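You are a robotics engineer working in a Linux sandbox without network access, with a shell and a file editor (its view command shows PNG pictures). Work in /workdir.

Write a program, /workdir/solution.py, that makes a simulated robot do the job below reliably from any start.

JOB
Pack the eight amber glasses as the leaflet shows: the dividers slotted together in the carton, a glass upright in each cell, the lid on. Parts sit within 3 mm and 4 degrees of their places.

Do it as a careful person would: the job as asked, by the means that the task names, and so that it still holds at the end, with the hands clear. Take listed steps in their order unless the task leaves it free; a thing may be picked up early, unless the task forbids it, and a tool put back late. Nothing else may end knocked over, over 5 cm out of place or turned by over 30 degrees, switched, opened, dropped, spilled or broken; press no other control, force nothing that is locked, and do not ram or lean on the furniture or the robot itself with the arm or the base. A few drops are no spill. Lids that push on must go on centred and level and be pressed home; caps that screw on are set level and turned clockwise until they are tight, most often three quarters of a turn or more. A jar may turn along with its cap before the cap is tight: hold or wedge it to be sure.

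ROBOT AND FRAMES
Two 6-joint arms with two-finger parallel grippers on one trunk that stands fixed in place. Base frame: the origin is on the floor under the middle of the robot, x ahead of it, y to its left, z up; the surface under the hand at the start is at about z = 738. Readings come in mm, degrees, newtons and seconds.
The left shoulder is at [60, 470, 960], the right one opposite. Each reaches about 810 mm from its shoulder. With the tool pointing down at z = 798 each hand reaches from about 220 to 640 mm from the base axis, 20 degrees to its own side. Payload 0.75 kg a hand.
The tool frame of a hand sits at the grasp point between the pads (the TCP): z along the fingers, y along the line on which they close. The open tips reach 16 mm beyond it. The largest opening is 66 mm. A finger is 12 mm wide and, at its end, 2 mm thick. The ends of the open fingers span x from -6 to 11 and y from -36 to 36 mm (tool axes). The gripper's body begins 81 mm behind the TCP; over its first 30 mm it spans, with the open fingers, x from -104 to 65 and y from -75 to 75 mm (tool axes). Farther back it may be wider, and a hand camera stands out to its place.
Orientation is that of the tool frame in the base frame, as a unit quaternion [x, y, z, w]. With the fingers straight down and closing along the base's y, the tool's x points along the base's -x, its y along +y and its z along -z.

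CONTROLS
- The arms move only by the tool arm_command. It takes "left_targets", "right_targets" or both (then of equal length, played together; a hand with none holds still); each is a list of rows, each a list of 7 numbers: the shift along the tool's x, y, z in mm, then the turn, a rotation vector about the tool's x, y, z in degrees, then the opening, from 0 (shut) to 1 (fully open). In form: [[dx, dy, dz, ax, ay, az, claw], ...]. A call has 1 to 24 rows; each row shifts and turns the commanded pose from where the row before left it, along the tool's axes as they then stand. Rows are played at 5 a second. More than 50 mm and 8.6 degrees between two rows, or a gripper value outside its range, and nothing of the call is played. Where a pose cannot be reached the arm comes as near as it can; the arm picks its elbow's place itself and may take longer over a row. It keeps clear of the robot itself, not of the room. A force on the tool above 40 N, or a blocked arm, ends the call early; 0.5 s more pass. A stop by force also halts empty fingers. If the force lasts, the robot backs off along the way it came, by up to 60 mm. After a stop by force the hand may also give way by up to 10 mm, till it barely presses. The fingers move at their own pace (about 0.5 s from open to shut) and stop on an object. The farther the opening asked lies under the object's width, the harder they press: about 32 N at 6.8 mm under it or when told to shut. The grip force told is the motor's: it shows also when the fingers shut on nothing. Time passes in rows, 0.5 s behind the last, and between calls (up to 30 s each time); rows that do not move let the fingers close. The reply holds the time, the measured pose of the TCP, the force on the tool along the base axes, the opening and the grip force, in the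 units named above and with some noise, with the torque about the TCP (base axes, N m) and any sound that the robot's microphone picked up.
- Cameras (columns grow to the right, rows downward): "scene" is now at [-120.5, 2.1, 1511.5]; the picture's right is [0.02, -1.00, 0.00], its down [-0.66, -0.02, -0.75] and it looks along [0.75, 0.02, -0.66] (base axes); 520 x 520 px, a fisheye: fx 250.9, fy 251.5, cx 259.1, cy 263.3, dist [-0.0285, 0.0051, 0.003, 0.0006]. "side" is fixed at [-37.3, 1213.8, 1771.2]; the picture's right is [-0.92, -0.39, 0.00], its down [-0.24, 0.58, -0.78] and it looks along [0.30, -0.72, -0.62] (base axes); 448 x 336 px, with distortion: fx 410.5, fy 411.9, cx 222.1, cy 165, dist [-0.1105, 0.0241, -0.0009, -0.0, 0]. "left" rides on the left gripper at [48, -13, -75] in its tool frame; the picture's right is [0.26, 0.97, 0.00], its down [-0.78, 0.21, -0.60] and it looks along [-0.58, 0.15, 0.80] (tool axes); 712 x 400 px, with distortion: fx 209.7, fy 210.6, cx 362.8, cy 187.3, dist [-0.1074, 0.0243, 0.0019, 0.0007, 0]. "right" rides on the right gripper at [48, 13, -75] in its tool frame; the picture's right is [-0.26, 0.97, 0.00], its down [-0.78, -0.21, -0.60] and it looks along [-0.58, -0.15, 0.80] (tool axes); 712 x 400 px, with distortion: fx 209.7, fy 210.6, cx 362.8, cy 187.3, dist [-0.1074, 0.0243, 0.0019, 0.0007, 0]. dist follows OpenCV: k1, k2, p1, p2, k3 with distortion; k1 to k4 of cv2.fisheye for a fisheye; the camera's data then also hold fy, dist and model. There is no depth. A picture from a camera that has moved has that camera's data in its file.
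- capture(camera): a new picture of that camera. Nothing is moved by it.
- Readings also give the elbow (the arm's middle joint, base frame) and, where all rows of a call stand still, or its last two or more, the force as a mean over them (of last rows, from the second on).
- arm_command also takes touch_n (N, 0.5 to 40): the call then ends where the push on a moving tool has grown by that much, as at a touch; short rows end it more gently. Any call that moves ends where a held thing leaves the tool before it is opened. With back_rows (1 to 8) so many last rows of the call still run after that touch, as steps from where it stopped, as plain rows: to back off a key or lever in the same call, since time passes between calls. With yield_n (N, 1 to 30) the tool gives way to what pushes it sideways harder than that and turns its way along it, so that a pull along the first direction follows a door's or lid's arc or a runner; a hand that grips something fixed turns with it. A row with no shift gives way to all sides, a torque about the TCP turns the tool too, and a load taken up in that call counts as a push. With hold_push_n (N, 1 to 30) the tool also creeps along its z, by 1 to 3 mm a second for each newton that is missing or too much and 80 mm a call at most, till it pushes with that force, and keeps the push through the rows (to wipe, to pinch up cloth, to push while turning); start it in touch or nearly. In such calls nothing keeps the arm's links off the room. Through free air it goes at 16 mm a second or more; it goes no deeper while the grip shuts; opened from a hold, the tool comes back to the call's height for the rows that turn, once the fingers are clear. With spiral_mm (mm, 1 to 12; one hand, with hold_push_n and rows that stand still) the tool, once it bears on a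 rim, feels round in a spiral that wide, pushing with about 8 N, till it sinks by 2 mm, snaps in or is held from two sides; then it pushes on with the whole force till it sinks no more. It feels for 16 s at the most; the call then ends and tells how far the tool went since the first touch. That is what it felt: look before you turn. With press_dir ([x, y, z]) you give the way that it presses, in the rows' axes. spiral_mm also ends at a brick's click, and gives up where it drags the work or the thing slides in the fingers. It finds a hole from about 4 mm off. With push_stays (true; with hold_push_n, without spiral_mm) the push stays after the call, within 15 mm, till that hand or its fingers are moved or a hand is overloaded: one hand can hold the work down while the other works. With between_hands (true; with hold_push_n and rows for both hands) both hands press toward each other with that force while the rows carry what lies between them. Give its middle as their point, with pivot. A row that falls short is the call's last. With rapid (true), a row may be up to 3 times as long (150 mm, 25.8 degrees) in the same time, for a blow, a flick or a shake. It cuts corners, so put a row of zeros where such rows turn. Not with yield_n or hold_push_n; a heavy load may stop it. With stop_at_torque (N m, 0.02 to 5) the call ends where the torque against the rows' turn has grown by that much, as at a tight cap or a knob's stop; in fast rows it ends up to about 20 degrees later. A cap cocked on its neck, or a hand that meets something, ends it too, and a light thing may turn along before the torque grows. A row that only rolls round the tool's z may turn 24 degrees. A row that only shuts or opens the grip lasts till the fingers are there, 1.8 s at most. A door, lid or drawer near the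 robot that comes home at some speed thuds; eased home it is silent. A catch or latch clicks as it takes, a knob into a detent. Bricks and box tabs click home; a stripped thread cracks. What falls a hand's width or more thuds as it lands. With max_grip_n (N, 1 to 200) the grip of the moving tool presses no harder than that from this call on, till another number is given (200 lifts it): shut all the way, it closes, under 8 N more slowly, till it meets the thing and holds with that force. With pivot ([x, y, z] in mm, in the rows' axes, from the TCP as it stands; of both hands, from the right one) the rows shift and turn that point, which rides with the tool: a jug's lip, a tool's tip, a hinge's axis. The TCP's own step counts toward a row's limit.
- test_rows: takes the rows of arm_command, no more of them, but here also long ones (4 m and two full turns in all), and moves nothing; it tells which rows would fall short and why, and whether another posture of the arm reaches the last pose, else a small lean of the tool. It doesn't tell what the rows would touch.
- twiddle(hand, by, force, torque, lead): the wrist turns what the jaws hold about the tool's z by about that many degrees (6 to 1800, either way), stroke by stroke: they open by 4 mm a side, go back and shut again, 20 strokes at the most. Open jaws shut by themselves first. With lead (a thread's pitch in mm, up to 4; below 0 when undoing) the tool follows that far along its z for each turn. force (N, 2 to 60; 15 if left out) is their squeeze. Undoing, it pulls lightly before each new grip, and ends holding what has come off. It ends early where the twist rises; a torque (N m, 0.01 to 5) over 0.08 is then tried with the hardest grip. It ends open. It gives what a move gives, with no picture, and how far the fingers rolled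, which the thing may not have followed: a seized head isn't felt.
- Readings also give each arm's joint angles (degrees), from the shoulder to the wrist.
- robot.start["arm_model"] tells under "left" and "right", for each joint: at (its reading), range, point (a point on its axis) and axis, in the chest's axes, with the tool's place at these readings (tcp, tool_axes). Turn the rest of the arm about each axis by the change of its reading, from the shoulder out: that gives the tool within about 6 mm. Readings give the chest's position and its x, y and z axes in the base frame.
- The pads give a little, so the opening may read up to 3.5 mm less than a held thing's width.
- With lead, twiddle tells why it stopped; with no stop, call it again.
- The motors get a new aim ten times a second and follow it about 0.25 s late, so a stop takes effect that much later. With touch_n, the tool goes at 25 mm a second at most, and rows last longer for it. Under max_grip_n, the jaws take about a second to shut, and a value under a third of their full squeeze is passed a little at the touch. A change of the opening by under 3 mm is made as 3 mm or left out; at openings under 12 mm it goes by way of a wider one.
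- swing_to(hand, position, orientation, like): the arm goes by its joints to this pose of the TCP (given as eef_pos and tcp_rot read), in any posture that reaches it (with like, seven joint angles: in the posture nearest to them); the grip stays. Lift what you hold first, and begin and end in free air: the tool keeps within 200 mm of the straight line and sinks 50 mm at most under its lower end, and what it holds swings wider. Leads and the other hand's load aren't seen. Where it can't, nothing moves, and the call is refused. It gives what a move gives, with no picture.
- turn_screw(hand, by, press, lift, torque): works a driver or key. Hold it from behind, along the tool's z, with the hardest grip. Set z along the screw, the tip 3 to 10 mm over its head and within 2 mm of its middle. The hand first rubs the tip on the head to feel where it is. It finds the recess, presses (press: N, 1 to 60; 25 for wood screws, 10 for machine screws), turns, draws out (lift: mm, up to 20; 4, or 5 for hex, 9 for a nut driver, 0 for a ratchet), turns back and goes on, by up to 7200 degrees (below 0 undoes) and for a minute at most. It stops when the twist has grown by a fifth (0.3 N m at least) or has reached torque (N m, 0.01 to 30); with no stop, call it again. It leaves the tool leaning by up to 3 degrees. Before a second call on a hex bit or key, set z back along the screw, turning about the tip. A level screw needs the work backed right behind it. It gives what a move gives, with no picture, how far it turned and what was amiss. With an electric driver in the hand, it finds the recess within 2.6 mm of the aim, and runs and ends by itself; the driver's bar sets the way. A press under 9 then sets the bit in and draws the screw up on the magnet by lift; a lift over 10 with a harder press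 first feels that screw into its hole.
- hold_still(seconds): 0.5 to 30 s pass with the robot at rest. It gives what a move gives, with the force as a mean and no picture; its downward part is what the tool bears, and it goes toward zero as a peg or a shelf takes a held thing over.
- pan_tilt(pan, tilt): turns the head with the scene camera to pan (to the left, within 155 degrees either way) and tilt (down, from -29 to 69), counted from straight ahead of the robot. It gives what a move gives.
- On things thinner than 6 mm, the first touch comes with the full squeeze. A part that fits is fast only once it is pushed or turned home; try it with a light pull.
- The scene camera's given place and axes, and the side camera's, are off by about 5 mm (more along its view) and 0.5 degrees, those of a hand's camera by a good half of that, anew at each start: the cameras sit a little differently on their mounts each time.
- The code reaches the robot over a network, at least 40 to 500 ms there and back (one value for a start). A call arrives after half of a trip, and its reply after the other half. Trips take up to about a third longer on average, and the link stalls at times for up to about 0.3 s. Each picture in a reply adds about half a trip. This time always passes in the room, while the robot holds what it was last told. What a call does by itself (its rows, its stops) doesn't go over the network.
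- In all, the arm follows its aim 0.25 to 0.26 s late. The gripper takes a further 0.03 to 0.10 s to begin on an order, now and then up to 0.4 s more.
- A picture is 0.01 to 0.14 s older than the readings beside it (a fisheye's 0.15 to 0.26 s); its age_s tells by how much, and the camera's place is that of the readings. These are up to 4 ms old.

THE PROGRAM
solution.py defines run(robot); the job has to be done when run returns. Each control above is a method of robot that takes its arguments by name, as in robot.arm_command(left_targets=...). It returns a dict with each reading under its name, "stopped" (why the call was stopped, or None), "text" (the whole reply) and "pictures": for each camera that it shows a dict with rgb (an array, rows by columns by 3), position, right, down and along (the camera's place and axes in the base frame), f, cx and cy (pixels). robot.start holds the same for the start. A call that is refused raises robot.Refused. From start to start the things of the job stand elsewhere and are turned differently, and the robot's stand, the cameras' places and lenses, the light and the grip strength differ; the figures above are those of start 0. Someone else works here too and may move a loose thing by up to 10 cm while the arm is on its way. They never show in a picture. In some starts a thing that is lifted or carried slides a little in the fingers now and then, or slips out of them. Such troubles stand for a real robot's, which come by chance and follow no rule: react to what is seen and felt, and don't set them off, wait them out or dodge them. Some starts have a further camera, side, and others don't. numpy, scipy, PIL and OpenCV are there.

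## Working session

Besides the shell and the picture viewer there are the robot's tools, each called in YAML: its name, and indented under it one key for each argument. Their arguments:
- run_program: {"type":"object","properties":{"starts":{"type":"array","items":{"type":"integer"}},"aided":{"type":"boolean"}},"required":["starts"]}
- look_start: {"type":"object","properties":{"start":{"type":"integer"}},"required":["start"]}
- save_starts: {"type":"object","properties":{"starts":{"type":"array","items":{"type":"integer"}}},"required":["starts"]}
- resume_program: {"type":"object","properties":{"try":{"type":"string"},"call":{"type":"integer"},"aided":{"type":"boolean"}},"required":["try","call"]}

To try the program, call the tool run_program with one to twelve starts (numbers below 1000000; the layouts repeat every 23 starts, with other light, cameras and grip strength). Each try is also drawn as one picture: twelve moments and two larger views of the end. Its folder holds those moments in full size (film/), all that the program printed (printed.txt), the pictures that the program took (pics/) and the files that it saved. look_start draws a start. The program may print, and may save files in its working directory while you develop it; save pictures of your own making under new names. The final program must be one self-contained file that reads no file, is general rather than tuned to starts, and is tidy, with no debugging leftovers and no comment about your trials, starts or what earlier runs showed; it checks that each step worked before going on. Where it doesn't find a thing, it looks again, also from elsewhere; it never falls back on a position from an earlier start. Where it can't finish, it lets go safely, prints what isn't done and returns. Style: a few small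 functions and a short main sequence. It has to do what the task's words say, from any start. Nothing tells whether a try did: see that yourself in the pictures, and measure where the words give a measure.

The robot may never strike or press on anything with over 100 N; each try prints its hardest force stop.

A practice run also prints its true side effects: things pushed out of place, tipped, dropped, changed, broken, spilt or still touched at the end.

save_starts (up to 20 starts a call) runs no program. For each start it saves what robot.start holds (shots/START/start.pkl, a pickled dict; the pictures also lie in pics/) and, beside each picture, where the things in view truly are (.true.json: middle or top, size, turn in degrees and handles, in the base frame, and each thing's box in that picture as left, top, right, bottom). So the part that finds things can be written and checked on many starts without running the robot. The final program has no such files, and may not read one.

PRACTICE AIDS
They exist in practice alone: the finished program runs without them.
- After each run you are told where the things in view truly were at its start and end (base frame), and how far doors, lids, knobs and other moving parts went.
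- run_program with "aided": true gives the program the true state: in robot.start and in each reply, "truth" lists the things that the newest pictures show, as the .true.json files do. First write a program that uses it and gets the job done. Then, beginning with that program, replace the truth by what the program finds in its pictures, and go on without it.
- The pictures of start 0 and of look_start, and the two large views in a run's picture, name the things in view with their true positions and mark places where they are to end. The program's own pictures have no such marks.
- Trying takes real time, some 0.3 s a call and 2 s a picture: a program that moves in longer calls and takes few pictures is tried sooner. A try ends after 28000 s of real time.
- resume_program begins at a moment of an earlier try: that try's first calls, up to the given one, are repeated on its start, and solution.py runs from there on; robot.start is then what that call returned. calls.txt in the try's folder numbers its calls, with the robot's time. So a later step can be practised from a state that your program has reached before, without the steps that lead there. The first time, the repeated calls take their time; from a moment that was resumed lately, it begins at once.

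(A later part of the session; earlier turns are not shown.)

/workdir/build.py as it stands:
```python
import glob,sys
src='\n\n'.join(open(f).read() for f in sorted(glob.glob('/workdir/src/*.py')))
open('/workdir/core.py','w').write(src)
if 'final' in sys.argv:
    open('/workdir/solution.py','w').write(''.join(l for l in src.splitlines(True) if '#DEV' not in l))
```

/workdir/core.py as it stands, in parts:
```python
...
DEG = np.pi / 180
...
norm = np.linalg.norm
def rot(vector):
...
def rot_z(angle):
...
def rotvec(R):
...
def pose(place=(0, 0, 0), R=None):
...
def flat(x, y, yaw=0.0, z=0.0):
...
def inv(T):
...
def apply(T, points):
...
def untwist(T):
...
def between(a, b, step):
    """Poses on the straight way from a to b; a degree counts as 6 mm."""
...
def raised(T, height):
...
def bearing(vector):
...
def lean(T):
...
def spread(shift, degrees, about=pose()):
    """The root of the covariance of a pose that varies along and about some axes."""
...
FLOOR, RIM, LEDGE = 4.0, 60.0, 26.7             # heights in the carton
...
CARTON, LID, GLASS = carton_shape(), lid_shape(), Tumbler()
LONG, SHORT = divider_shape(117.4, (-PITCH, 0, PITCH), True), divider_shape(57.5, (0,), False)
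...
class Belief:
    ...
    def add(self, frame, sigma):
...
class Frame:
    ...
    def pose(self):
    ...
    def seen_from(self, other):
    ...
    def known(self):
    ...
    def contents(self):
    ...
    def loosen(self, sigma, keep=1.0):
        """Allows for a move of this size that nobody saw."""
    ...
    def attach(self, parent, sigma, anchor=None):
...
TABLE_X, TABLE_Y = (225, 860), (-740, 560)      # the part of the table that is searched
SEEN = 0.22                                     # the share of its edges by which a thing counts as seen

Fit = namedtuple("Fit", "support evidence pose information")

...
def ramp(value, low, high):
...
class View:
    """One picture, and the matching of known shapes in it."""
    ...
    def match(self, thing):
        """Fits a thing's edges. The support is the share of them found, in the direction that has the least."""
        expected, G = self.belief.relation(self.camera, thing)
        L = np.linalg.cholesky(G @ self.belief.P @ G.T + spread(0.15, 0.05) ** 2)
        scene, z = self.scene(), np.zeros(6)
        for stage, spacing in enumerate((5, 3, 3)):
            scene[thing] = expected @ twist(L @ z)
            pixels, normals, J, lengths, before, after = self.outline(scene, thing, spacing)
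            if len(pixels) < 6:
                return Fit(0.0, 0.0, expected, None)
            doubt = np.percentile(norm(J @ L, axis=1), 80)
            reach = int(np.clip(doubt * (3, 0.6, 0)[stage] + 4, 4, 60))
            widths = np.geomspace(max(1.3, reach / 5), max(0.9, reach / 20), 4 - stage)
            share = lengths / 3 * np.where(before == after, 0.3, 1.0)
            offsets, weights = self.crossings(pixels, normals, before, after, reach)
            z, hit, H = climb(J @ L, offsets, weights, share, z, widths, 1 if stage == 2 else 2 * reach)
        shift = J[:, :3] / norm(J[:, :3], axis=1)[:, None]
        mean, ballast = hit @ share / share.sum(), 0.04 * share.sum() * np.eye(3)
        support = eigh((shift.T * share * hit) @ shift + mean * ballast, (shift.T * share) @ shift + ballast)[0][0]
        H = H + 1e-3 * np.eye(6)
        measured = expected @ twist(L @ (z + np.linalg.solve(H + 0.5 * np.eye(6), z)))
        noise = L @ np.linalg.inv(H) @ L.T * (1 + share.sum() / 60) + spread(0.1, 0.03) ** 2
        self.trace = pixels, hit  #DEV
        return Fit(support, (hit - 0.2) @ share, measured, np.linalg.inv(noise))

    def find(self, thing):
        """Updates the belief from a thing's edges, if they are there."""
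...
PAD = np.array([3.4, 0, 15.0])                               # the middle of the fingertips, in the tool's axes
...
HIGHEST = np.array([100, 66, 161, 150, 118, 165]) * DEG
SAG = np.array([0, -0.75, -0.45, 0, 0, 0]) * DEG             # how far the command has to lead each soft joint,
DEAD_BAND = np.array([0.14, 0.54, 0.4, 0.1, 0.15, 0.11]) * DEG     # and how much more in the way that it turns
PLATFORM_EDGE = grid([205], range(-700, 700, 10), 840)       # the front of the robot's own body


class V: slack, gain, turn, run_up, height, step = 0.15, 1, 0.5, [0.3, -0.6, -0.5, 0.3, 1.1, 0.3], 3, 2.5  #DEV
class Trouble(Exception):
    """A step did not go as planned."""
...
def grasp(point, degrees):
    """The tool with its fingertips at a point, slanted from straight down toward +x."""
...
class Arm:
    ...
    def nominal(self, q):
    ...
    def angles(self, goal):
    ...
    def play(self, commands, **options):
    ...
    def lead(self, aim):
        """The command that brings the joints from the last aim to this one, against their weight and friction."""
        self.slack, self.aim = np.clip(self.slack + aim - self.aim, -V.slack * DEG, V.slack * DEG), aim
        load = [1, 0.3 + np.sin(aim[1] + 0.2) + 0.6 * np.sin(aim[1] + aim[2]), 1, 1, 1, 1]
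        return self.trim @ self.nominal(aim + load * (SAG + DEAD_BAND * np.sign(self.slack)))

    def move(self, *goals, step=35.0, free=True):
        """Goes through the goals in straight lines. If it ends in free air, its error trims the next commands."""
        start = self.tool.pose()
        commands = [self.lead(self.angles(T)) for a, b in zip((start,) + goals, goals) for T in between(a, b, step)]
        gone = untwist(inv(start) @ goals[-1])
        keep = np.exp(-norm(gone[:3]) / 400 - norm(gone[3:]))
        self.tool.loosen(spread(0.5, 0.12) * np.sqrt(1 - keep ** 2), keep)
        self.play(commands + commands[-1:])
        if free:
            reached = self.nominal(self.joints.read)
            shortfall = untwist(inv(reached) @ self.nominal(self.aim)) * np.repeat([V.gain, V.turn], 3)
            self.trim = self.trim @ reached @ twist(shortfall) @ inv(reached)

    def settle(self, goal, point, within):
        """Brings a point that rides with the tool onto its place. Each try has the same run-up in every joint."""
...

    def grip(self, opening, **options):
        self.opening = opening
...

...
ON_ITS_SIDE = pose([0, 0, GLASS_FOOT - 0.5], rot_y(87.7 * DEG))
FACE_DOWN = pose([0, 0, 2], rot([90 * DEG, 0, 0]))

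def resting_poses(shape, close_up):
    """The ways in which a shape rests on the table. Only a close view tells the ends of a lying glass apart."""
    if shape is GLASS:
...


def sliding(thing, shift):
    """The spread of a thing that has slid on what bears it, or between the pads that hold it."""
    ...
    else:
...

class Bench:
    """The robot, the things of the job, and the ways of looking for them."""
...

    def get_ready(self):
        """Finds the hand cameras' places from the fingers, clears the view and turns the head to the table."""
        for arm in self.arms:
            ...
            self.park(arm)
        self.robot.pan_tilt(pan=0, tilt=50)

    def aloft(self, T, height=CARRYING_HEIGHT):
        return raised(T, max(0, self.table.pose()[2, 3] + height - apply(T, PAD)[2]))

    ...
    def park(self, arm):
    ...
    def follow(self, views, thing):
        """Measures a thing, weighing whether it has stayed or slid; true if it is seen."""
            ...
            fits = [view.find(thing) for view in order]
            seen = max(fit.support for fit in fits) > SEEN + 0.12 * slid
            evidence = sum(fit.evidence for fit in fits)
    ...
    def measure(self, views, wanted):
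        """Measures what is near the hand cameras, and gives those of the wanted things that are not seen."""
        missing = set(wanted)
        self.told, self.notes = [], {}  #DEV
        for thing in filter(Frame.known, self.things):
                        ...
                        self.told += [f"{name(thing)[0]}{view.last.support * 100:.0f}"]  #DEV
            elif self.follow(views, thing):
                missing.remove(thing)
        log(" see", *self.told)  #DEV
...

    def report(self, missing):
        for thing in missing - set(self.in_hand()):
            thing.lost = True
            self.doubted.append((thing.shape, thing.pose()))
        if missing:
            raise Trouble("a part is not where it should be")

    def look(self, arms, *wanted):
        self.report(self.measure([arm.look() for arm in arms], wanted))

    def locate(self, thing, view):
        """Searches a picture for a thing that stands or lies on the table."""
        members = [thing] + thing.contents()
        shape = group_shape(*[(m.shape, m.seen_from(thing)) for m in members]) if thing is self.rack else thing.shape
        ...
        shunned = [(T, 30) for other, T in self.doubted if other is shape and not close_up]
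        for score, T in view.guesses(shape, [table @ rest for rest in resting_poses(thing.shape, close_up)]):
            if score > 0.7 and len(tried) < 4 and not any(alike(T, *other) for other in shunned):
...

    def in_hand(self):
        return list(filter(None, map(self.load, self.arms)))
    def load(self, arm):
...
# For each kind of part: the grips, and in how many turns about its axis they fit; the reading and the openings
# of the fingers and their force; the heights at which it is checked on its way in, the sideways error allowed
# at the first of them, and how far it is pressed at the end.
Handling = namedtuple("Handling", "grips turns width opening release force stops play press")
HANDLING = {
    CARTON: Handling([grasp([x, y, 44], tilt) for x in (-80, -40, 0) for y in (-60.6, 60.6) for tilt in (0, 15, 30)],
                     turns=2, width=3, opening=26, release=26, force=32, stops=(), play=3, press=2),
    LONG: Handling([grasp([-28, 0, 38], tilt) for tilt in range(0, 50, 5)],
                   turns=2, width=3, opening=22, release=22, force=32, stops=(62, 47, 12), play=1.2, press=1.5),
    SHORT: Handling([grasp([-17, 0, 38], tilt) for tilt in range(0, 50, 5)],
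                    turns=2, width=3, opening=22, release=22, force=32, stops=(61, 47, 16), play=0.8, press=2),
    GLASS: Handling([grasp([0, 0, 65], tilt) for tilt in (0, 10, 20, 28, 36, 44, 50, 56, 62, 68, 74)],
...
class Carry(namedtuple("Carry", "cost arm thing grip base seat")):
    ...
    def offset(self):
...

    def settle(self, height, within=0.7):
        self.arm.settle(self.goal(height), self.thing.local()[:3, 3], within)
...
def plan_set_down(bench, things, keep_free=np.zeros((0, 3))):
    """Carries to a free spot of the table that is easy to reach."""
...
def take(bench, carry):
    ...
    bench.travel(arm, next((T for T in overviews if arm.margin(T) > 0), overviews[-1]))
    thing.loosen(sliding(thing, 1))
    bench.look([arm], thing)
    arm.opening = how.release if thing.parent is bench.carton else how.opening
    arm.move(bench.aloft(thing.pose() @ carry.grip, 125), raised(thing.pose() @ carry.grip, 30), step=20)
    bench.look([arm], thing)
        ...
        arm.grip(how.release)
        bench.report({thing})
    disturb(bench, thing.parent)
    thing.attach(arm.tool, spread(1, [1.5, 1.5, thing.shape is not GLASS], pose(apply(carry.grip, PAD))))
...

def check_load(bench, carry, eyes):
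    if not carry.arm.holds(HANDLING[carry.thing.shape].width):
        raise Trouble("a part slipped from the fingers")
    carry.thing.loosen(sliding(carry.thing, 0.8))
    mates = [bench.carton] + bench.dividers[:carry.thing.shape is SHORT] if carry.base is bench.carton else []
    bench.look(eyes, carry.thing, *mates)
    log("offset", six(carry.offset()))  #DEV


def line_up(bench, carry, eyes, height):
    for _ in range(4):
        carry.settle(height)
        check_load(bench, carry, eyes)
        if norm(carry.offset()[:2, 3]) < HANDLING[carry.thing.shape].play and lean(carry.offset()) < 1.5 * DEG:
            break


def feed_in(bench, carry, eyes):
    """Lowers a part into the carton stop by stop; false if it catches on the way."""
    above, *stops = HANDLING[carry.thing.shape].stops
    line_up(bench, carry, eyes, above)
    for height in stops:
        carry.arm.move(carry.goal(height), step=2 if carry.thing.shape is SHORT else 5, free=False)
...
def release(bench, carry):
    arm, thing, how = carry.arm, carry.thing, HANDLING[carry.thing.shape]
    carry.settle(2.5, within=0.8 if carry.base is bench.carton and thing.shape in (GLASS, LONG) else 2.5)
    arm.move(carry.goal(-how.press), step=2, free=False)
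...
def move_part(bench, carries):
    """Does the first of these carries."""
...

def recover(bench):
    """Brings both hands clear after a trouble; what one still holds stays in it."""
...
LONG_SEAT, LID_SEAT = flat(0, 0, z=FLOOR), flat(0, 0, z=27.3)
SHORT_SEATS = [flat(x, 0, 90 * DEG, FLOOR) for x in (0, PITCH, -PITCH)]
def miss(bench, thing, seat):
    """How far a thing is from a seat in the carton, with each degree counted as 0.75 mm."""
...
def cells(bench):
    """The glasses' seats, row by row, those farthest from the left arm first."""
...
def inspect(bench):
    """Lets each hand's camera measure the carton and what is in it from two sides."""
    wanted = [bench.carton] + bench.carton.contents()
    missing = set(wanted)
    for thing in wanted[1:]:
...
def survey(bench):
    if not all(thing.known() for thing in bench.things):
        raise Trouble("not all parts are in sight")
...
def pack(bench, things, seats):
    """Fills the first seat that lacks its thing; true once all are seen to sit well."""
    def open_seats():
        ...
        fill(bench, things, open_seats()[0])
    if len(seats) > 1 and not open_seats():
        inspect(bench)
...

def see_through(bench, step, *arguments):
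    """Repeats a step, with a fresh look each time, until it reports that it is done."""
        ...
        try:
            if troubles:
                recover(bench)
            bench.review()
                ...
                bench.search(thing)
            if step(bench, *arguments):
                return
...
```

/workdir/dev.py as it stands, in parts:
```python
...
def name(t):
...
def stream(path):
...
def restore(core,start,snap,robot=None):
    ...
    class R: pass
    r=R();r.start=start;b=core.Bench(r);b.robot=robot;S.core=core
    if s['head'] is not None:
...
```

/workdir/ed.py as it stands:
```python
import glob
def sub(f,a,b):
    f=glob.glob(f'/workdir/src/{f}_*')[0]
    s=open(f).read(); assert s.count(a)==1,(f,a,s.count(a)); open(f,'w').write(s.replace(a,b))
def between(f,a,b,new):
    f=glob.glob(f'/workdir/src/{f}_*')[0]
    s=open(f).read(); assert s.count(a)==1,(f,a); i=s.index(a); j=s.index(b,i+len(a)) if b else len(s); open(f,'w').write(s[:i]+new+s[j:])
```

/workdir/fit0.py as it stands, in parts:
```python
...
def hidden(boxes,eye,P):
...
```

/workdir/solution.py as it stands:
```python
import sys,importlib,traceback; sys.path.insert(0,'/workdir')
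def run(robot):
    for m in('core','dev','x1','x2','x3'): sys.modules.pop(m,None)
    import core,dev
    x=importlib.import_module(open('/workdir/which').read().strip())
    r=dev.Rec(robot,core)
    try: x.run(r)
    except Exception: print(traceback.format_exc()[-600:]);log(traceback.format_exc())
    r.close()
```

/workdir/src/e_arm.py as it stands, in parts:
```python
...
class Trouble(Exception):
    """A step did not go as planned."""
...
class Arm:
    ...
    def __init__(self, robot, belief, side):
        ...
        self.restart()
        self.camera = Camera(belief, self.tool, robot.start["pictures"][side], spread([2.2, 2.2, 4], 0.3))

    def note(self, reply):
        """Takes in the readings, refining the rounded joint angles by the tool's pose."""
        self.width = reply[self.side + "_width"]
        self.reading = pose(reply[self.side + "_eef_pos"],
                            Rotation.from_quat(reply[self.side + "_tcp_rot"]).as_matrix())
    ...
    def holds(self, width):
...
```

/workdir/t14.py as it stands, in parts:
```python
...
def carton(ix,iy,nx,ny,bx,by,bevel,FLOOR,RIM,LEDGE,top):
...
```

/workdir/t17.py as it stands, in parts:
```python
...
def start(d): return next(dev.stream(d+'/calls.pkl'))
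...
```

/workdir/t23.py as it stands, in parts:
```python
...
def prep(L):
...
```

```bash
cd /workdir && export OPENBLAS_NUM_THREADS=1 && python3 t22.py 019 && cat > t27.py <<'E'
from t23 import *
L=prep(M[('105','right')])
for a,c in zip(L[8:38],L[9:]):
    R=rot_z(-c['r'][0]*DEG);e=np.r_[R@(c['T'][:3,3]-c['C'][:3,3]),R@rotvec(c['T'][:3,:3]@c['C'][:3,:3].T)/DEG]
    print(c['n'],len(c['Q']),'dC',(R@(c['C'][:3,3]-a['C'][:3,3])).round(1),'c-j',(c['Q'][-1]-c['j']).round(1),e.round(1),round(c['t']-a['t'],1))
E
python3 t27.py | ./sq
python3 - <<'E'
import pickle,numpy as np
M=pickle.load(open('/tmp/M.pkl','rb'))
import sys;sys.path.insert(0,'/workdir')
from core import *
for k,L in M.items():
    Q=np.array([c['q'] for c in L])
    print(k,[round(abs(np.exp(2j*np.pi*Q[:,j]/(360/4096)).mean()),2) for j in range(6)],len(Q))
E
```

```text
13 16 dC [-.2 2.8 -31.] c-j [.3 .3 .4 .2 -.3 .1] [1.7 -3.6 4.6 -.2 -.5 -.1] 3.7
14 11 dC [25.7 -102.2 143.1] c-j [.3 -1.9 1. .2 -.8 -.1] [.7 -3.3 -13.1 -.1 1.6 -.2] 2.9
15 6 dC [-2.5 8.2 -83.5] c-j [.2 -0. 1. .2 -.6 -.4] [2.7 -1.9 5. -.1 -.3 -.4] 1.7
16 11 dC [-.5 -7.5 -15.3] c-j [.1 -.1 .8 0. -.7 -.1] [1.9 -.6 4.2 .2 -.2 -.1] 2.8
17 16 dC [.8 2.1 .9] c-j [-.1 .3 .5 .1 -.3 -.2] [1.9 1.2 5.5 -0. -.4 -.1] 3.9
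18 15 dC [0. -1.8 -1.2] c-j [-0. .3 .6 -.1 -.6 0.] [1.3 1.7 5.4 .2 -.2 .1] 3.5
19 15 dC [.6 -.5 .1] c-j [-0. -.1 1.2 -0. -.9 0.] [2.6 .9 5.2 .1 -.3 .1] 3.7
20 15 dC [-1.4 .8 .2] c-j [0. .3 .2 -.1 -.2 .2] [.9 .6 3.9 .2 -.4 .2] 3.5
21 8 dC [1.6 .9 -12.6] c-j [.1 .4 -0. 0. -.1 -0.] [.7 -.7 4.2 -0. -.4 -.1] 2.3
22 17 dC [-.3 -0. -31.] c-j [.1 .2 .7 .2 -.3 -.2] [3.1 -1.1 5.1 -0. -.5 -.1] 4.0
23 24 dC [28.7 -149.6 129.7] c-j [0. -.2 .5 -.6 -.4 .3] [.5 2.4 .6 .5 0. .1] 5.4
24 7 dC [2.6 -39.7 .2] c-j [.1 -.7 1.2 -.7 -.8 .6] [.9 1.3 -.6 .5 .2 .3] 2.0
25 6 dC [-6.3 -.7 -70.] c-j [.1 -.1 .8 -.8 -.5 .5] [1.3 1.5 3.1 .7 -0. .1] 1.8
26 10 dC [3. -0. -14.2] c-j [.1 -.5 1. -.7 -.6 .6] [1.8 1.9 -.1 .6 .1 0.] 2.5
27 10 dC [-.4 -.3 3.2] c-j [-.1 -.4 1.1 -.6 -.5 .5] [2.7 2. 1.6 .5 -.2 .3] 2.6
28 9 dC [-1. -.2 -1.7] c-j [-.1 -0. .6 -.7 -.5 .5] [.9 3. 2.3 .5 .1 .3] 2.4
29 10 dC [1.8 -1. -.6] c-j [0. -.2 1. -.6 -.7 .7] [1.9 1.3 3.2 .4 -.1 .1] 2.7
30 10 dC [-.9 1.7 -.9] c-j [-0. -.1 .9 -.7 -.7 .6] [1.8 2.1 3.3 .5 -.1 .1] 2.6
31 9 dC [0. -1. -14.1] c-j [-0. -.1 1.1 -.8 -.8 .5] [2.4 2.4 3.9 .6 -.2 -0.] 2.4
32 17 dC [-.1 -.2 -31.] c-j [.1 -.1 1.2 -.9 -.8 .7] [2.9 2.1 4.2 .6 -.2 .1] 4.0
33 24 dC [-63.8 194.6 137.3] c-j [.5 -2. 1.5 -0. -.3 .3] [5. -3.6 -9. 0. .8 -.3] 5.4
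34 3 dC [-5.5 9.1 -.4] c-j [.5 -1.5 .8 -.2 -.3 .4] [1.7 -3.4 -8.7 .2 1.1 -.1] 1.1
35 6 dC [-2.4 .7 -78.8] c-j [.6 .1 .8 -.2 -.6 .9] [2.8 -3.8 5.1 .2 -.4 .2] 1.8
36 11 dC [-0. -1.7 -15.3] c-j [.1 .4 .3 -.2 -.1 .5] [2.6 -.2 5.3 .2 -.8 .3] 2.8
37 12 dC [.3 -1.2 -.2] c-j [.1 .3 .8 -.1 -.7 .4] [3.2 -.5 6.2 .1 -.5 .2] 3.0
38 12 dC [-.5 .2 -.9] c-j [.1 .2 .7 -.2 -.7 .4] [2.6 -.2 5.4 .2 -.4 .1] 3.0
39 13 dC [.6 -.3 .8] c-j [.2 .2 .9 -.2 -.5 .6] [3.9 -1.5 5.7 .1 -.6 .1] 3.2
40 13 dC [-1.3 1.3 -.3] c-j [0. .1 .7 -.2 -.2 .6] [3.4 .4 3.7 .1 -.5 .5] 3.3
41 8 dC [.4 -2. -12.] c-j [.2 .2 .1 -.2 -.1 .6] [1.1 -.5 2.7 .1 -.3 .3] 2.2
42 17 dC [-.3 -.1 -31.] c-j [.4 0. .9 -.2 -.7 .7] [3.2 -1.8 4.7 .1 -.3 .2] 3.9
('105', 'right') [np.float64(0.12), np.float64(0.06), np.float64(0.1), np.float64(0.06), np.float64(0.04), np.float64(0.05)] 114
('105', 'left') [np.float64(0.07), np.float64(0.17), np.float64(0.04), np.float64(0.06), np.float64(0.05), np.float64(0.09)] 113
('114', 'right') [np.float64(0.08), np.float64(0.18), np.float64(0.06), np.float64(0.12), np.float64(0.1), np.float64(0.12)] 114
('114', 'left') [np.float64(0.07), np.float64(0.18), np.float64(0.03), np.float64(0.04), np.float64(0.1), np.float64(0.08)] 112
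```

```bash
cd /workdir && cat > x2.py <<'E'
from core import *
def run(robot):
    b=Bench(robot);b.get_ready();arm=b.arms[0]
    T=pose(arm.shoulder*[1,1,0]+[480,0,900])@grasp([0,0,0],15);arm.move(T);arm.move(raised(T,-15),step=5);T=raised(T,-20)
    V.gain=V.turn=0
    for k in range(2): print('same',np.array(arm.settle(T,[0,0,0],0)).T)
    def steps(d,n):
        o=[];p=arm.reading[:3,3]
        for i in range(n): arm.play([pose(d)@arm.command]*2);o.append(arm.reading[:3,3]-p)
        print('steps',d);print(np.array(o).T)
    steps([0,-.25,0],24);steps([0,0,-.25],24);steps([-.25,0,0],20);steps([0,0,0],5)
E
echo x2 > which
```

```text
(no output)
```

run_program:
  starts: [105]
  aided: true

```text
start 105: the program ran to its end; ended at 114 s after 88 calls; force stops 0; side effects: none; picture: runs/020_start105/film.png
truly, at the start (base frame, mm): glassware carton middle [492.0, 13.0, 760.0], turned -91.0 degrees; long divider middle [435.0, -274.0, 764.0], turned 14.0 degrees; short divider middle [412.0, -181.0, 764.0], turned 14.0 degrees; short divider middle [420.0, -212.0, 764.0], turned 14.0 degrees; short divider middle [428.0, -243.0, 764.0], turned 14.0 degrees; amber glass middle [652.0, -151.0, 770.0], turned -131.0 degrees; amber glass middle [612.0, 55.0, 770.0], turned 27.0 degrees; amber glass middle [375.0, 334.0, 770.0], turned -11.0 degrees; amber glass middle [335.0, 60.0, 770.0], turned 163.0 degrees; amber glass middle [434.0, 210.0, 770.0], turned -99.0 degrees; amber glass middle [584.0, 342.0, 770.0], turned 64.0 degrees; amber glass middle [486.0, 440.0, 770.0], turned 27.0 degrees; amber glass middle [292.0, 217.0, 770.0], turned -55.0 degrees; carton lid middle [527.0, -467.0, 775.0], turned 66.0 degrees; slotted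 block middle [424.0, -228.0, 741.0], turned 14.0 degrees
truly, at the end (base frame, mm): glassware carton middle [492.0, 13.0, 760.0], turned -91.0 degrees; long divider middle [435.0, -274.0, 764.0], turned 14.0 degrees; short divider middle [412.0, -181.0, 764.0], turned 14.0 degrees; short divider middle [420.0, -212.0, 764.0], turned 14.0 degrees; short divider middle [428.0, -243.0, 764.0], turned 14.0 degrees; amber glass middle [652.0, -151.0, 770.0], turned -131.0 degrees; amber glass middle [612.0, 55.0, 770.0], turned 27.0 degrees; amber glass middle [375.0, 334.0, 770.0], turned -11.0 degrees; amber glass middle [335.0, 60.0, 770.0], turned 163.0 degrees; amber glass middle [434.0, 210.0, 770.0], turned -99.0 degrees; amber glass middle [584.0, 342.0, 770.0], turned 64.0 degrees; amber glass middle [486.0, 440.0, 770.0], turned 27.0 degrees; amber glass middle [292.0, 217.0, 770.0], turned -55.0 degrees; carton lid middle [527.0, -467.0, 775.0], turned 66.0 degrees; slotted block middle [424.0, -228.0, 741.0], turned 14.0 degrees; arrow block middle [450.0, 513.0, 759.0], turned -86.0 degrees
same [[-0.7 -1.4 -1.3 -2.6 -1.9]
 [-1.2 -1.8 -1.4 -0.5  0.1]
 [-0.8 -0.2 -0.5  0.1  0.9]]
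same [[-1.8 -1.9 -2.2 -1.9 -1.5]
 [-0.9 -2.2 -0.6 -1.1  0.2]
 [ 0.3  1.3 -0.8  0.2  0.7]]
steps [0, -0.25, 0]
[[-0.5 -0.3 -0.3 -0.3 -1.  -1.  -1.4 -1.4 -1.4 -1.4 -1.4 -1.4 -1.7 -1.7 -1.7 -1.7 -1.5 -1.5 -1.4 -1.4 -1.4 -1.5 -1.5 -1.6]
 [ 0.  -1.2 -1.2 -1.2 -2.1 -2.1 -2.1 -2.1 -2.1 -2.1 -3.5 -3.5 -3.6 -3.8 -3.8 -3.8 -4.1 -4.1 -4.6 -5.  -5.  -4.9 -4.9 -5.8]
 [-0.9 -0.7 -0.7 -0.7 -1.5 -1.5 -1.9 -1.9 -1.9 -1.9 -1.9 -1.9 -3.1 -3.  -3.  -3.  -3.1 -3.1 -2.6 -2.6 -2.6 -3.  -3.  -2.9]]
steps [0, 0, -0.25]
[[ 0.1  0.   0.   0.   0.   0.2  0.5  0.5  0.   0.   0.4  0.4  0.4  0.4  0.4  0.6  0.2  0.2 -0.1  0.  -0.3 -0.1 -0.1 -0.1]
 [-0.4 -1.4 -1.4 -1.4 -1.4 -1.4 -1.4 -1.4 -1.  -1.  -1.  -1.  -1.  -1.  -1.  -1.3 -1.2 -1.2 -1.3 -1.2 -1.2 -1.2 -1.2 -1.2]
 [ 0.  -0.1 -0.1 -0.1 -0.1 -0.1  0.   0.  -0.9 -1.  -0.9 -0.9 -0.9 -0.9 -0.9 -0.7 -1.2 -1.2 -1.7 -1.8 -2.6 -2.8 -2.8 -2.8]]
steps [-0.25, 0, 0]
[[ 0.  -0.7 -0.7 -0.7 -0.9 -0.9 -1.7 -1.7 -1.7 -2.6 -2.6 -3.6 -3.6 -3.6 -3.6 -5.4 -5.2 -5.2 -5.2 -5.2]
 [ 0.  -0.2 -0.2 -0.2 -0.2 -0.2  0.2  0.2  0.2  0.1  0.1  0.1  0.1  0.1  0.1  0.   0.   0.   0.   0. ]
 [ 0.  -0.7 -0.8 -0.8 -0.9 -0.9 -1.9 -1.9 -1.9 -3.1 -3.1 -4.1 -4.1 -4.1 -4.1 -5.5 -5.5 -5.5 -5.5 -5.5]]
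steps [0, 0, 0]
[[0. 0. 0. 0. 0.]
 [0. 0. 0. 0. 0.]
 [0. 0. 0. 0. 0.]]
```

```bash
cd /workdir && cat > /tmp/e.py <<'E'
from ed import *
sub('e','''class V: slack, gain, turn, run_up, height, step = 0.15, 1, 0.5, [0.3, -0.6, -0.5, 0.3, 1.1, 0.3], 3, 2.5  #DEV
''','')
sub('e','-V.slack * DEG, V.slack * DEG','-0.15 * DEG, 0.15 * DEG')
between('e','            shortfall = untwist','    def grip(self','''            shift, turn = untwist(inv(reached) @ self.nominal(self.aim)).reshape(2, 3)
            self.trim = self.trim @ reached @ pose(shift * ramp(norm(shift), -2, 4), rot(0.4 * turn)) @ inv(reached)

    def settle(self, goal, point, within):
        """Lowers a point that rides with the tool onto its place, if need be again, with a run-up in every joint."""
        q, path = self.angles(goal), [raised(goal, 5), goal]
        run_up = goal @ inv(self.nominal(q)) @ self.nominal(q + RUN_UP)
        told = []  #DEV
        for goals in [path] + 5 * [[run_up, run_up, *path]]:
            self.move(*goals, step=3)
            told += [(apply(self.tool.pose(), point) - apply(goal, point)).round(1)]  #DEV
            if norm((apply(self.tool.pose(), point) - apply(goal, point)) * [1, 1, 0.4]) < within:
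                break
        log("  settle", *told)  #DEV

''')
between('e','SAG = np.array','PLATFORM_EDGE =','''SAG = np.array([0, -0.75, -0.45, 0, 0, 0]) * DEG             # how far the command has to lead each soft joint
FRICTION = np.array([14, 54, 40, 10, 15, 11]) / 100 * DEG    # and how much more in the way that it turns
RUN_UP = np.array([35, -90, -55, 30, 145, 30]) / 100 * DEG
''')
sub('e','SAG + DEAD_BAND','SAG + FRICTION')
sub('d','"support evidence pose information"','"support evidence pose information mean size"')
sub('d','Fit(0.0, 0.0, expected, None)','Fit(0.0, 0.0, expected, None, 0, 0)')
sub('d','np.linalg.inv(noise))','np.linalg.inv(noise), mean, share.sum())')
E
python3 - < /tmp/e.py; python3 build.py; echo core > which
cat > t29.py <<'E'
"""Support and mean hit of present and absent things."""
import sys,glob,dev,pickle,core
from core import *
out=[];rng=np.random.default_rng(0)
for d in sorted(glob.glob(f'runs/{sys.argv[1]}*'))[int(sys.argv[2])::2]:
    st=next(dev.stream(d+'/calls.pkl'))
    for sn in dev.stream(d+'/snaps.pkl'):
        if sn[2]=='scene' or rng.random()>float(sys.argv[3]): continue
        b,v=dev.restore(core,st,sn)
        def rec(t,true):
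            w='hand' if t in b.in_hand() else 'table' if t.parent is b.table else 'in '+name(t.parent)
            if w=='hand': w='own hand' if t.parent is v.camera.parent else 'other hand'
            if t is b.carton and b.lid.parent is not b.table: w='lid on' if b.lid.parent is b.carton else 'lid held'
            f=v.match(t)
            if f.size: out.append((name(t)+' '+w,true,f.support,f.mean,f.size,f.evidence,d[-3:],sn[0]))
        near=lambda t:norm(t.seen_from(v.camera)[:3,3])<(450 if t.parent is not b.table or t is b.carton else 300)
        for t in b.things:
            if t.known() and near(t) and (t.shape is not GLASS or t.parent is not b.carton or rng.random()<.3):
                rec(t,1)
                if t.parent is b.table:
                    a=t.anchor;an=rng.uniform(0,6.3);t.anchor=a@flat(*(rng.uniform(40,100)*np.array([np.cos(an),np.sin(an)])),rng.normal()*.2);rec(t,0);t.anchor=a
        if b.carton.parent is b.table and near(b.carton) and not b.in_hand():
            for T,S in((b.dividers[:1],[LONG_SEAT]),(b.dividers[1:],SHORT_SEATS),(b.glasses,cells(b))):
                S=[s for s in S if min(miss(b,t,s) for t in T)>20];T=[t for t in T if t.parent is not b.carton]
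                if S and T: T[0].attach(b.carton,spread(.8,.5),S[0]);rec(T[0],0);T[0].lost=True
        L=b.dividers[0]
        if L.parent is not b.carton and b.carton.parent is b.table and near(b.carton) and miss(b,L,LONG_SEAT)>20 and L.pose()[2,3]>b.carton.pose()[2,3]+70:
            g=b.glasses[0];g.shape=LONG;g.attach(b.carton,spread(.8,.5),LONG_SEAT);rec(g,0)
pickle.dump(out,open(f'/tmp/sup{sys.argv[2]}.pkl','wb'))
E
cat > t30.py <<'E'
import pickle,numpy as np
np.set_printoptions(precision=0,suppress=True,linewidth=200)
O=sum([pickle.load(open(f'/tmp/sup{i}.pkl','rb')) for i in(0,1)],[])
for k in sorted({o[:2] for o in O}):
    A=np.array([o[2:6] for o in O if o[:2]==k]);p=[0,5,20,50] if k[1] else [50,80,95,100]
    print(*k,len(A),'sup',np.percentile(A[:,0]*100,p),'mean',np.percentile(A[:,1]*100,p),'size',np.median(A[:,2]).round(),'ev',np.percentile(A[:,3],p))
E
export OPENBLAS_NUM_THREADS=1; python3 t29.py 018 0 .6 & python3 t29.py 018 1 .6; wait; python3 t30.py | ./sq
```

```text
block table 0 46 sup [0. 1. 5. 14.] mean [2. 4. 13. 42.] size 90.0 ev [-15. -8. -3. 4.]
block table 1 48 sup [15. 33. 43. 61.] mean [41. 44. 57. 71.] size 128.0 ev [4. 19. 29. 49.]
carton lid held 0 11 sup [1. 2. 10. 13.] mean [2. 6. 10. 14.] size 203.0 ev [-34. -9. -3. -2.]
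carton lid held 1 8 sup [22. 22. 24. 26.] mean [31. 32. 33. 39.] size 290.0 ev [32. 33. 39. 55.]
carton lid on 0 2 sup [0. 0. 1. 1.] mean [2. 3. 4. 4.] size 69.0 ev [-12. -11. -11. -11.]
carton lid on 1 2 sup [40. 41. 43. 46.] mean [59. 60. 62. 67.] size 89.0 ev [40. 40. 41. 41.]
carton own hand 1 4 sup [43. 43. 44. 56.] mean [58. 59. 62. 70.] size 521.0 ev [199. 211. 245. 284.]
carton table 0 302 sup [1. 3. 7. 71.] mean [4. 8. 16. 74.] size 332.0 ev [-49. -28. -5. 236.]
carton table 1 299 sup [26. 45. 51. 62.] mean [42. 55. 61. 73.] size 358.0 ev [16. 88. 131. 183.]
glass in carton 0 77 sup [2. 6. 15. 29.] mean [6. 12. 22. 36.] size 33.0 ev [-5. -2. 0. 6.]
glass in carton 1 178 sup [5. 23. 35. 45.] mean [19. 37. 48. 59.] size 28.0 ev [-0. 3. 6. 10.]
glass other hand 1 47 sup [11. 19. 31. 50.] mean [33. 41. 50. 58.] size 36.0 ev [1. 4. 6. 13.]
glass own hand 1 64 sup [12. 44. 50. 58.] mean [46. 54. 63. 71.] size 79.0 ev [21. 24. 30. 42.]
glass table 0 153 sup [0. 1. 3. 12.] mean [1. 3. 14. 30.] size 61.0 ev [-11. -5. -1. 1.]
glass table 1 150 sup [17. 37. 54. 67.] mean [27. 50. 63. 76.] size 65.0 ev [1. 9. 17. 35.]
lid in carton 1 4 sup [63. 64. 68. 73.] mean [68. 69. 74. 79.] size 196.0 ev [95. 97. 104. 118.]
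lid other hand 1 8 sup [38. 39. 43. 49.] mean [58. 58. 59. 61.] size 180.0 ev [66. 66. 69. 73.]
lid own hand 1 7 sup [72. 73. 74. 76.] mean [78. 78. 79. 80.] size 185.0 ev [99. 99. 101. 109.]
lid table 0 13 sup [0. 2. 2. 2.] mean [0. 4. 7. 9.] size 154.0 ev [-26. -22. -19. -15.]
lid table 1 12 sup [56. 62. 69. 82.] mean [74. 78. 81. 86.] size 188.0 ev [34. 34. 54. 111.]
long in block 1 14 sup [37. 38. 44. 55.] mean [59. 59. 63. 71.] size 189.0 ev [16. 35. 65. 89.]
long in carton 0 23 sup [3. 7. 14. 15.] mean [8. 22. 36. 39.] size 124.0 ev [-11. 2. 23. 33.]
long in carton 1 236 sup [13. 23. 39. 49.] mean [34. 50. 63. 77.] size 76.0 ev [2. 6. 15. 38.]
long other hand 1 10 sup [33. 35. 39. 42.] mean [41. 43. 47. 49.] size 128.0 ev [23. 27. 33. 37.]
long own hand 1 13 sup [24. 27. 29. 34.] mean [36. 37. 40. 56.] size 133.0 ev [21. 21. 26. 51.]
short in block 1 109 sup [10. 22. 37. 47.] mean [17. 37. 54. 66.] size 83.0 ev [-0. 5. 20. 37.]
short in carton 0 30 sup [2. 3. 16. 19.] mean [3. 7. 22. 25.] size 53.0 ev [-8. -3. 1. 5.]
short in carton 1 518 sup [6. 27. 41. 59.] mean [7. 51. 71. 82.] size 32.0 ev [-0. 4. 8. 19.]
short other hand 1 30 sup [22. 31. 35. 40.] mean [25. 37. 42. 52.] size 71.0 ev [4. 8. 12. 18.]
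short own hand 1 22 sup [21. 25. 27. 35.] mean [34. 34. 39. 41.] size 92.0 ev [13. 14. 17. 19.]
```

```bash
cd /workdir && cat > /tmp/e.py <<'E'
from ed import *
sub('d','"support evidence pose information mean size"','"support evidence pose information"')
sub('d','Fit(0.0, 0.0, expected, None, 0, 0)','Fit(0.0, 0.0, expected, None)')
sub('d','np.linalg.inv(noise), mean, share.sum())','np.linalg.inv(noise))')
sub('d','SEEN = 0.22 ','SEEN = 0.17 ')
sub('f','SEEN + 0.12 * slid','SEEN * (1 + slid)')
between('f','def resting_poses','def sliding','''def resting_poses(thing, close_up):
    """The ways in which a thing rests on the table. Only a close view tells the ends of a lying glass apart."""
    if thing.shape is GLASS:
        return [pose()] + [flat(0, 0, yaw * DEG) @ ON_ITS_SIDE for yaw in range(0, 360, 15) if close_up]
    rest = FACE_DOWN if thing.shape in (LONG, SHORT) else pose()
    turns = np.arange(-90, 90 if thing.shape in (CARTON, LID) else 270, 6) * DEG
    return [flat(0, 0, bearing(thing.pose()[:, 0]) + turn) @ rest for turn in turns]


''')
sub('f','resting_poses(thing.shape, close_up)','resting_poses(thing, close_up)')
between('f','''
    def get_ready(self):''','''
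    def aloft(''','''        robot.pan_tilt(pan=0, tilt=50)
''')
sub('e','''spread([2.2, 2.2, 4], 0.3))
''','''spread([2.2, 2.2, 4], 0.3))
        view = View(robot.start["pictures"][side], self.camera)
        for finger in self.fingers[::-self.sign]:
            if view.match(finger).support > 0.7:
                view.find(finger)
''')
between('f','    def report(self','    def locate(','''    def report(self, missing):
        for thing in missing - set(self.in_hand()):
            thing.lost = thing.parent not in missing
            self.doubted.append((thing.shape, thing.pose()))
        if missing:
            raise Trouble("a part is not where it should be")

    def look(self, arms, *wanted):
        """Measures things with the hand cameras. What sits in the rack or the carton may be hidden."""
        missing = self.measure([arm.look() for arm in arms], wanted)
        self.report(missing.difference(self.rack.contents(), self.carton.contents()))

''')
sub('f','''        missing = set(wanted)
''','''        missing = set()
''')
sub('f','''            elif self.follow(views, thing):
                missing.remove(thing)''','''            elif not self.follow(views, thing):
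                missing.add(thing)''')
sub('f','''    def in_hand(self):''','''    def complete(self):
        return not any(thing.lost for thing in self.things)

    def in_hand(self):''')
sub('g','within=0.7):','within):')
sub('g','''# of the fingers and their force; the heights at which it is checked on its way in, the sideways error allowed
# at the first of them, and how far it is pressed at the end.''','''# of the fingers and their force; the heights at which it is checked on its way in, the sideways error allowed
# above the carton and in it, and how far it is pressed at the end.''')
sub('g','play=3,','play=(3, 3),');sub('g','play=1.2,','play=(1.3, 1.5),');sub('g','play=0.8,','play=(1, 9),');sub('g','play=2,','play=(2.5, 1),');sub('g','play=1,','play=(1.2, 9),')
sub('h','''    thing.loosen(sliding(thing, 1))
    bench.look([arm], thing)''','''    thing.loosen(sliding(thing, 1))
    bench.look([arm], thing, thing.parent)''')
sub('h','''    bench.look([arm], thing)
    arm.move(raised(thing.pose() @ carry.grip, 24), step=8)
    arm.settle(thing.pose() @ carry.grip, PAD, 1.2)''','''    bench.look([arm], thing, thing.parent)
    arm.settle(thing.pose() @ carry.grip, PAD, 1.3)''')
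sub('h','''        bench.report({thing})
''','''        bench.report({thing} & set(bench.table.contents()))
        raise Trouble("the fingers missed a part")
''')
between('h','def check_load','def feed_in','''def check_load(bench, carry, eyes):
    """Measures a held part and what it goes into. On the table it may be set down unseen."""
    if not carry.arm.holds(HANDLING[carry.thing.shape].width):
        raise Trouble("a part slipped from the fingers")
    carry.thing.loosen(sliding(carry.thing, 0.8))
    if carry.base is bench.carton:
        bench.look(eyes, carry.thing, bench.carton, *bench.dividers[:carry.thing.shape is SHORT])
    else:
        bench.measure([carry.arm.look()], [carry.thing])
    log("offset", six(carry.offset()))  #DEV


def line_up(bench, carry, eyes, height):
    play = HANDLING[carry.thing.shape].play[0]
    for _ in range(4):
        carry.settle(height, 0.8 * play)
        check_load(bench, carry, eyes)
        if norm(carry.offset()[:2, 3]) < play and lean(carry.offset()) < 1.5 * DEG:
            break


''')
sub('h','within=0.8 if carry.base is bench.carton and thing.shape in (GLASS, LONG) else 2.5)','how.play[1] if carry.base is bench.carton else 3)')
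between('h','def recover(bench)',None,'''def note_fall(bench, thing):
    """A part that has left the fingers lies in the carton if it was above that, else it has to be searched for."""
    above = thing.seen_from(bench.carton)
    thing.attach(bench.table, spread(0, 0))
    thing.lost = True
    if thing is not bench.carton and np.all(np.abs(above[:2, 3]) < [105, 45]):
        thing.attach(bench.carton, spread(5, 3), flat(*above[:2, 3], bearing(above[:, 0]), FLOOR))


def recover(bench):
    """Brings both hands clear; what one still holds stays in it."""
    for arm in bench.arms:
        load = bench.load(arm)
        if load and not arm.holds(HANDLING[load.shape].width):
            note_fall(bench, load)
            with suppress(Trouble):
                arm.grip(HANDLING[load.shape].release)
        arm.move(bench.aloft(arm.tool.pose()), step=8)
    for arm in bench.arms:
        if not bench.load(arm):
            bench.park(arm)
''')
sub('i','''    wanted = [bench.carton] + bench.carton.contents()
''','''    wanted = [bench.carton] + ([bench.lid] if bench.lid in bench.carton.contents() else bench.carton.contents())
''')
sub('i','if not all(thing.known() for thing in bench.things):','if not bench.complete():')
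sub('i','if len(seats) > 1 and not open_seats():','if not open_seats():')
sub('i','def see_through(bench, step, *arguments):','def see_through(bench, step):')
sub('i','step(bench, *arguments)','step(bench)')
sub('i','''            if troubles:
''','''            if troubles or not bench.complete():
''')
between('i','def run(robot)',None,'''def withdraw(bench):
    """Sets down whatever is still held, and takes the hands away."""
    for _ in range(3):
        with suppress(Trouble, bench.robot.Refused):
            recover(bench)
            if not bench.in_hand():
                return
            move_part(bench, plan_set_down(bench, bench.in_hand()))


STEPS = {
    "finding the parts": survey,
    "bringing the carton within reach": bring_carton,
    "the long divider": lambda bench: pack(bench, bench.dividers[:1], [LONG_SEAT]),
    "the short dividers": lambda bench: pack(bench, bench.dividers[1:], SHORT_SEATS),
    "the glasses": lambda bench: pack(bench, bench.glasses, cells(bench)),
    "the lid": lambda bench: pack(bench, [bench.lid], [LID_SEAT]),
}


def run(robot):
    bench, to_do = Bench(robot), list(STEPS)
    try:
        while to_do:
            see_through(bench, STEPS[to_do[0]])
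            to_do.pop(0)
    except Trouble as trouble:
        print(f"Stopping: {trouble}.")
    withdraw(bench)
    print(f"Not done: {', '.join(to_do)}." if to_do else "The glasses are packed.")
    log("FINISHED", to_do)  #DEV
''')
E
python3 - < /tmp/e.py; python3 build.py; python3 -c "import core"; grep -n "get_ready" *.py | grep -v core_old | cut -c1-80; cat dry.py | head -50
```

```text
x1.py:8:    b=Bench(robot);b.get_ready();b.review();rng=np.random.default_rng(in
x2.py:3:    b=Bench(robot);b.get_ready();arm=b.arms[0]
"""Replays a recorded run's replies (as long as the calls are of the same kind)."""
import sys,os,time,core,dev
from t9 import load
class Fake:
    class Refused(Exception): pass
    def __init__(s,path): s.start,s.calls=load(path);s.i=0;s.n=int(sys.argv[2]) if len(sys.argv)>2 else len(s.calls)
    def __getattr__(s,k):
        def f(**kw):
            j=s.i
            if k=='capture':
                while j<s.n and s.calls[j][0]!='capture': j+=1
                if j>=s.n or s.calls[j][1]!=kw: raise SystemExit(f'replay ends at {j}')
                s.i=j+1;return s.calls[j][2]
            while j<s.n and s.calls[j][0]!='capture': j+=1
            while s.calls[j-1][0]=='capture': j-=1
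            return s.calls[j-1][2]
        return f
os.makedirs('/tmp/dry',exist_ok=True)
r=dev.Rec(Fake(sys.argv[1]),core,'/tmp/dry')
try: core.run(r)
finally: dev.flush()
```

```bash
cd /workdir && sed -i 's/r=R();r.start=start;b=core.Bench(r)/r=R();r.start=start;r.pan_tilt=lambda **k:0;b=core.Bench(r)/' dev.py && export OPENBLAS_NUM_THREADS=1 && python3 - <<'E'
import dev,core
st=next(dev.stream('runs/018_start115/calls.pkl'))
for i,sn in enumerate(dev.stream('runs/018_start115/snaps.pkl')):
    if i==8: break
b,v=dev.restore(core,st,sn);print(b.complete(),len(core.resting_poses(b.carton,0)))
E
python3 -m pyflakes core.py 2>&1 | grep -v "undefined name '\(log\|six\|name\|truth\|report\)'" | head
```

```text
True 30
python3.13: No module named pyflakes
```

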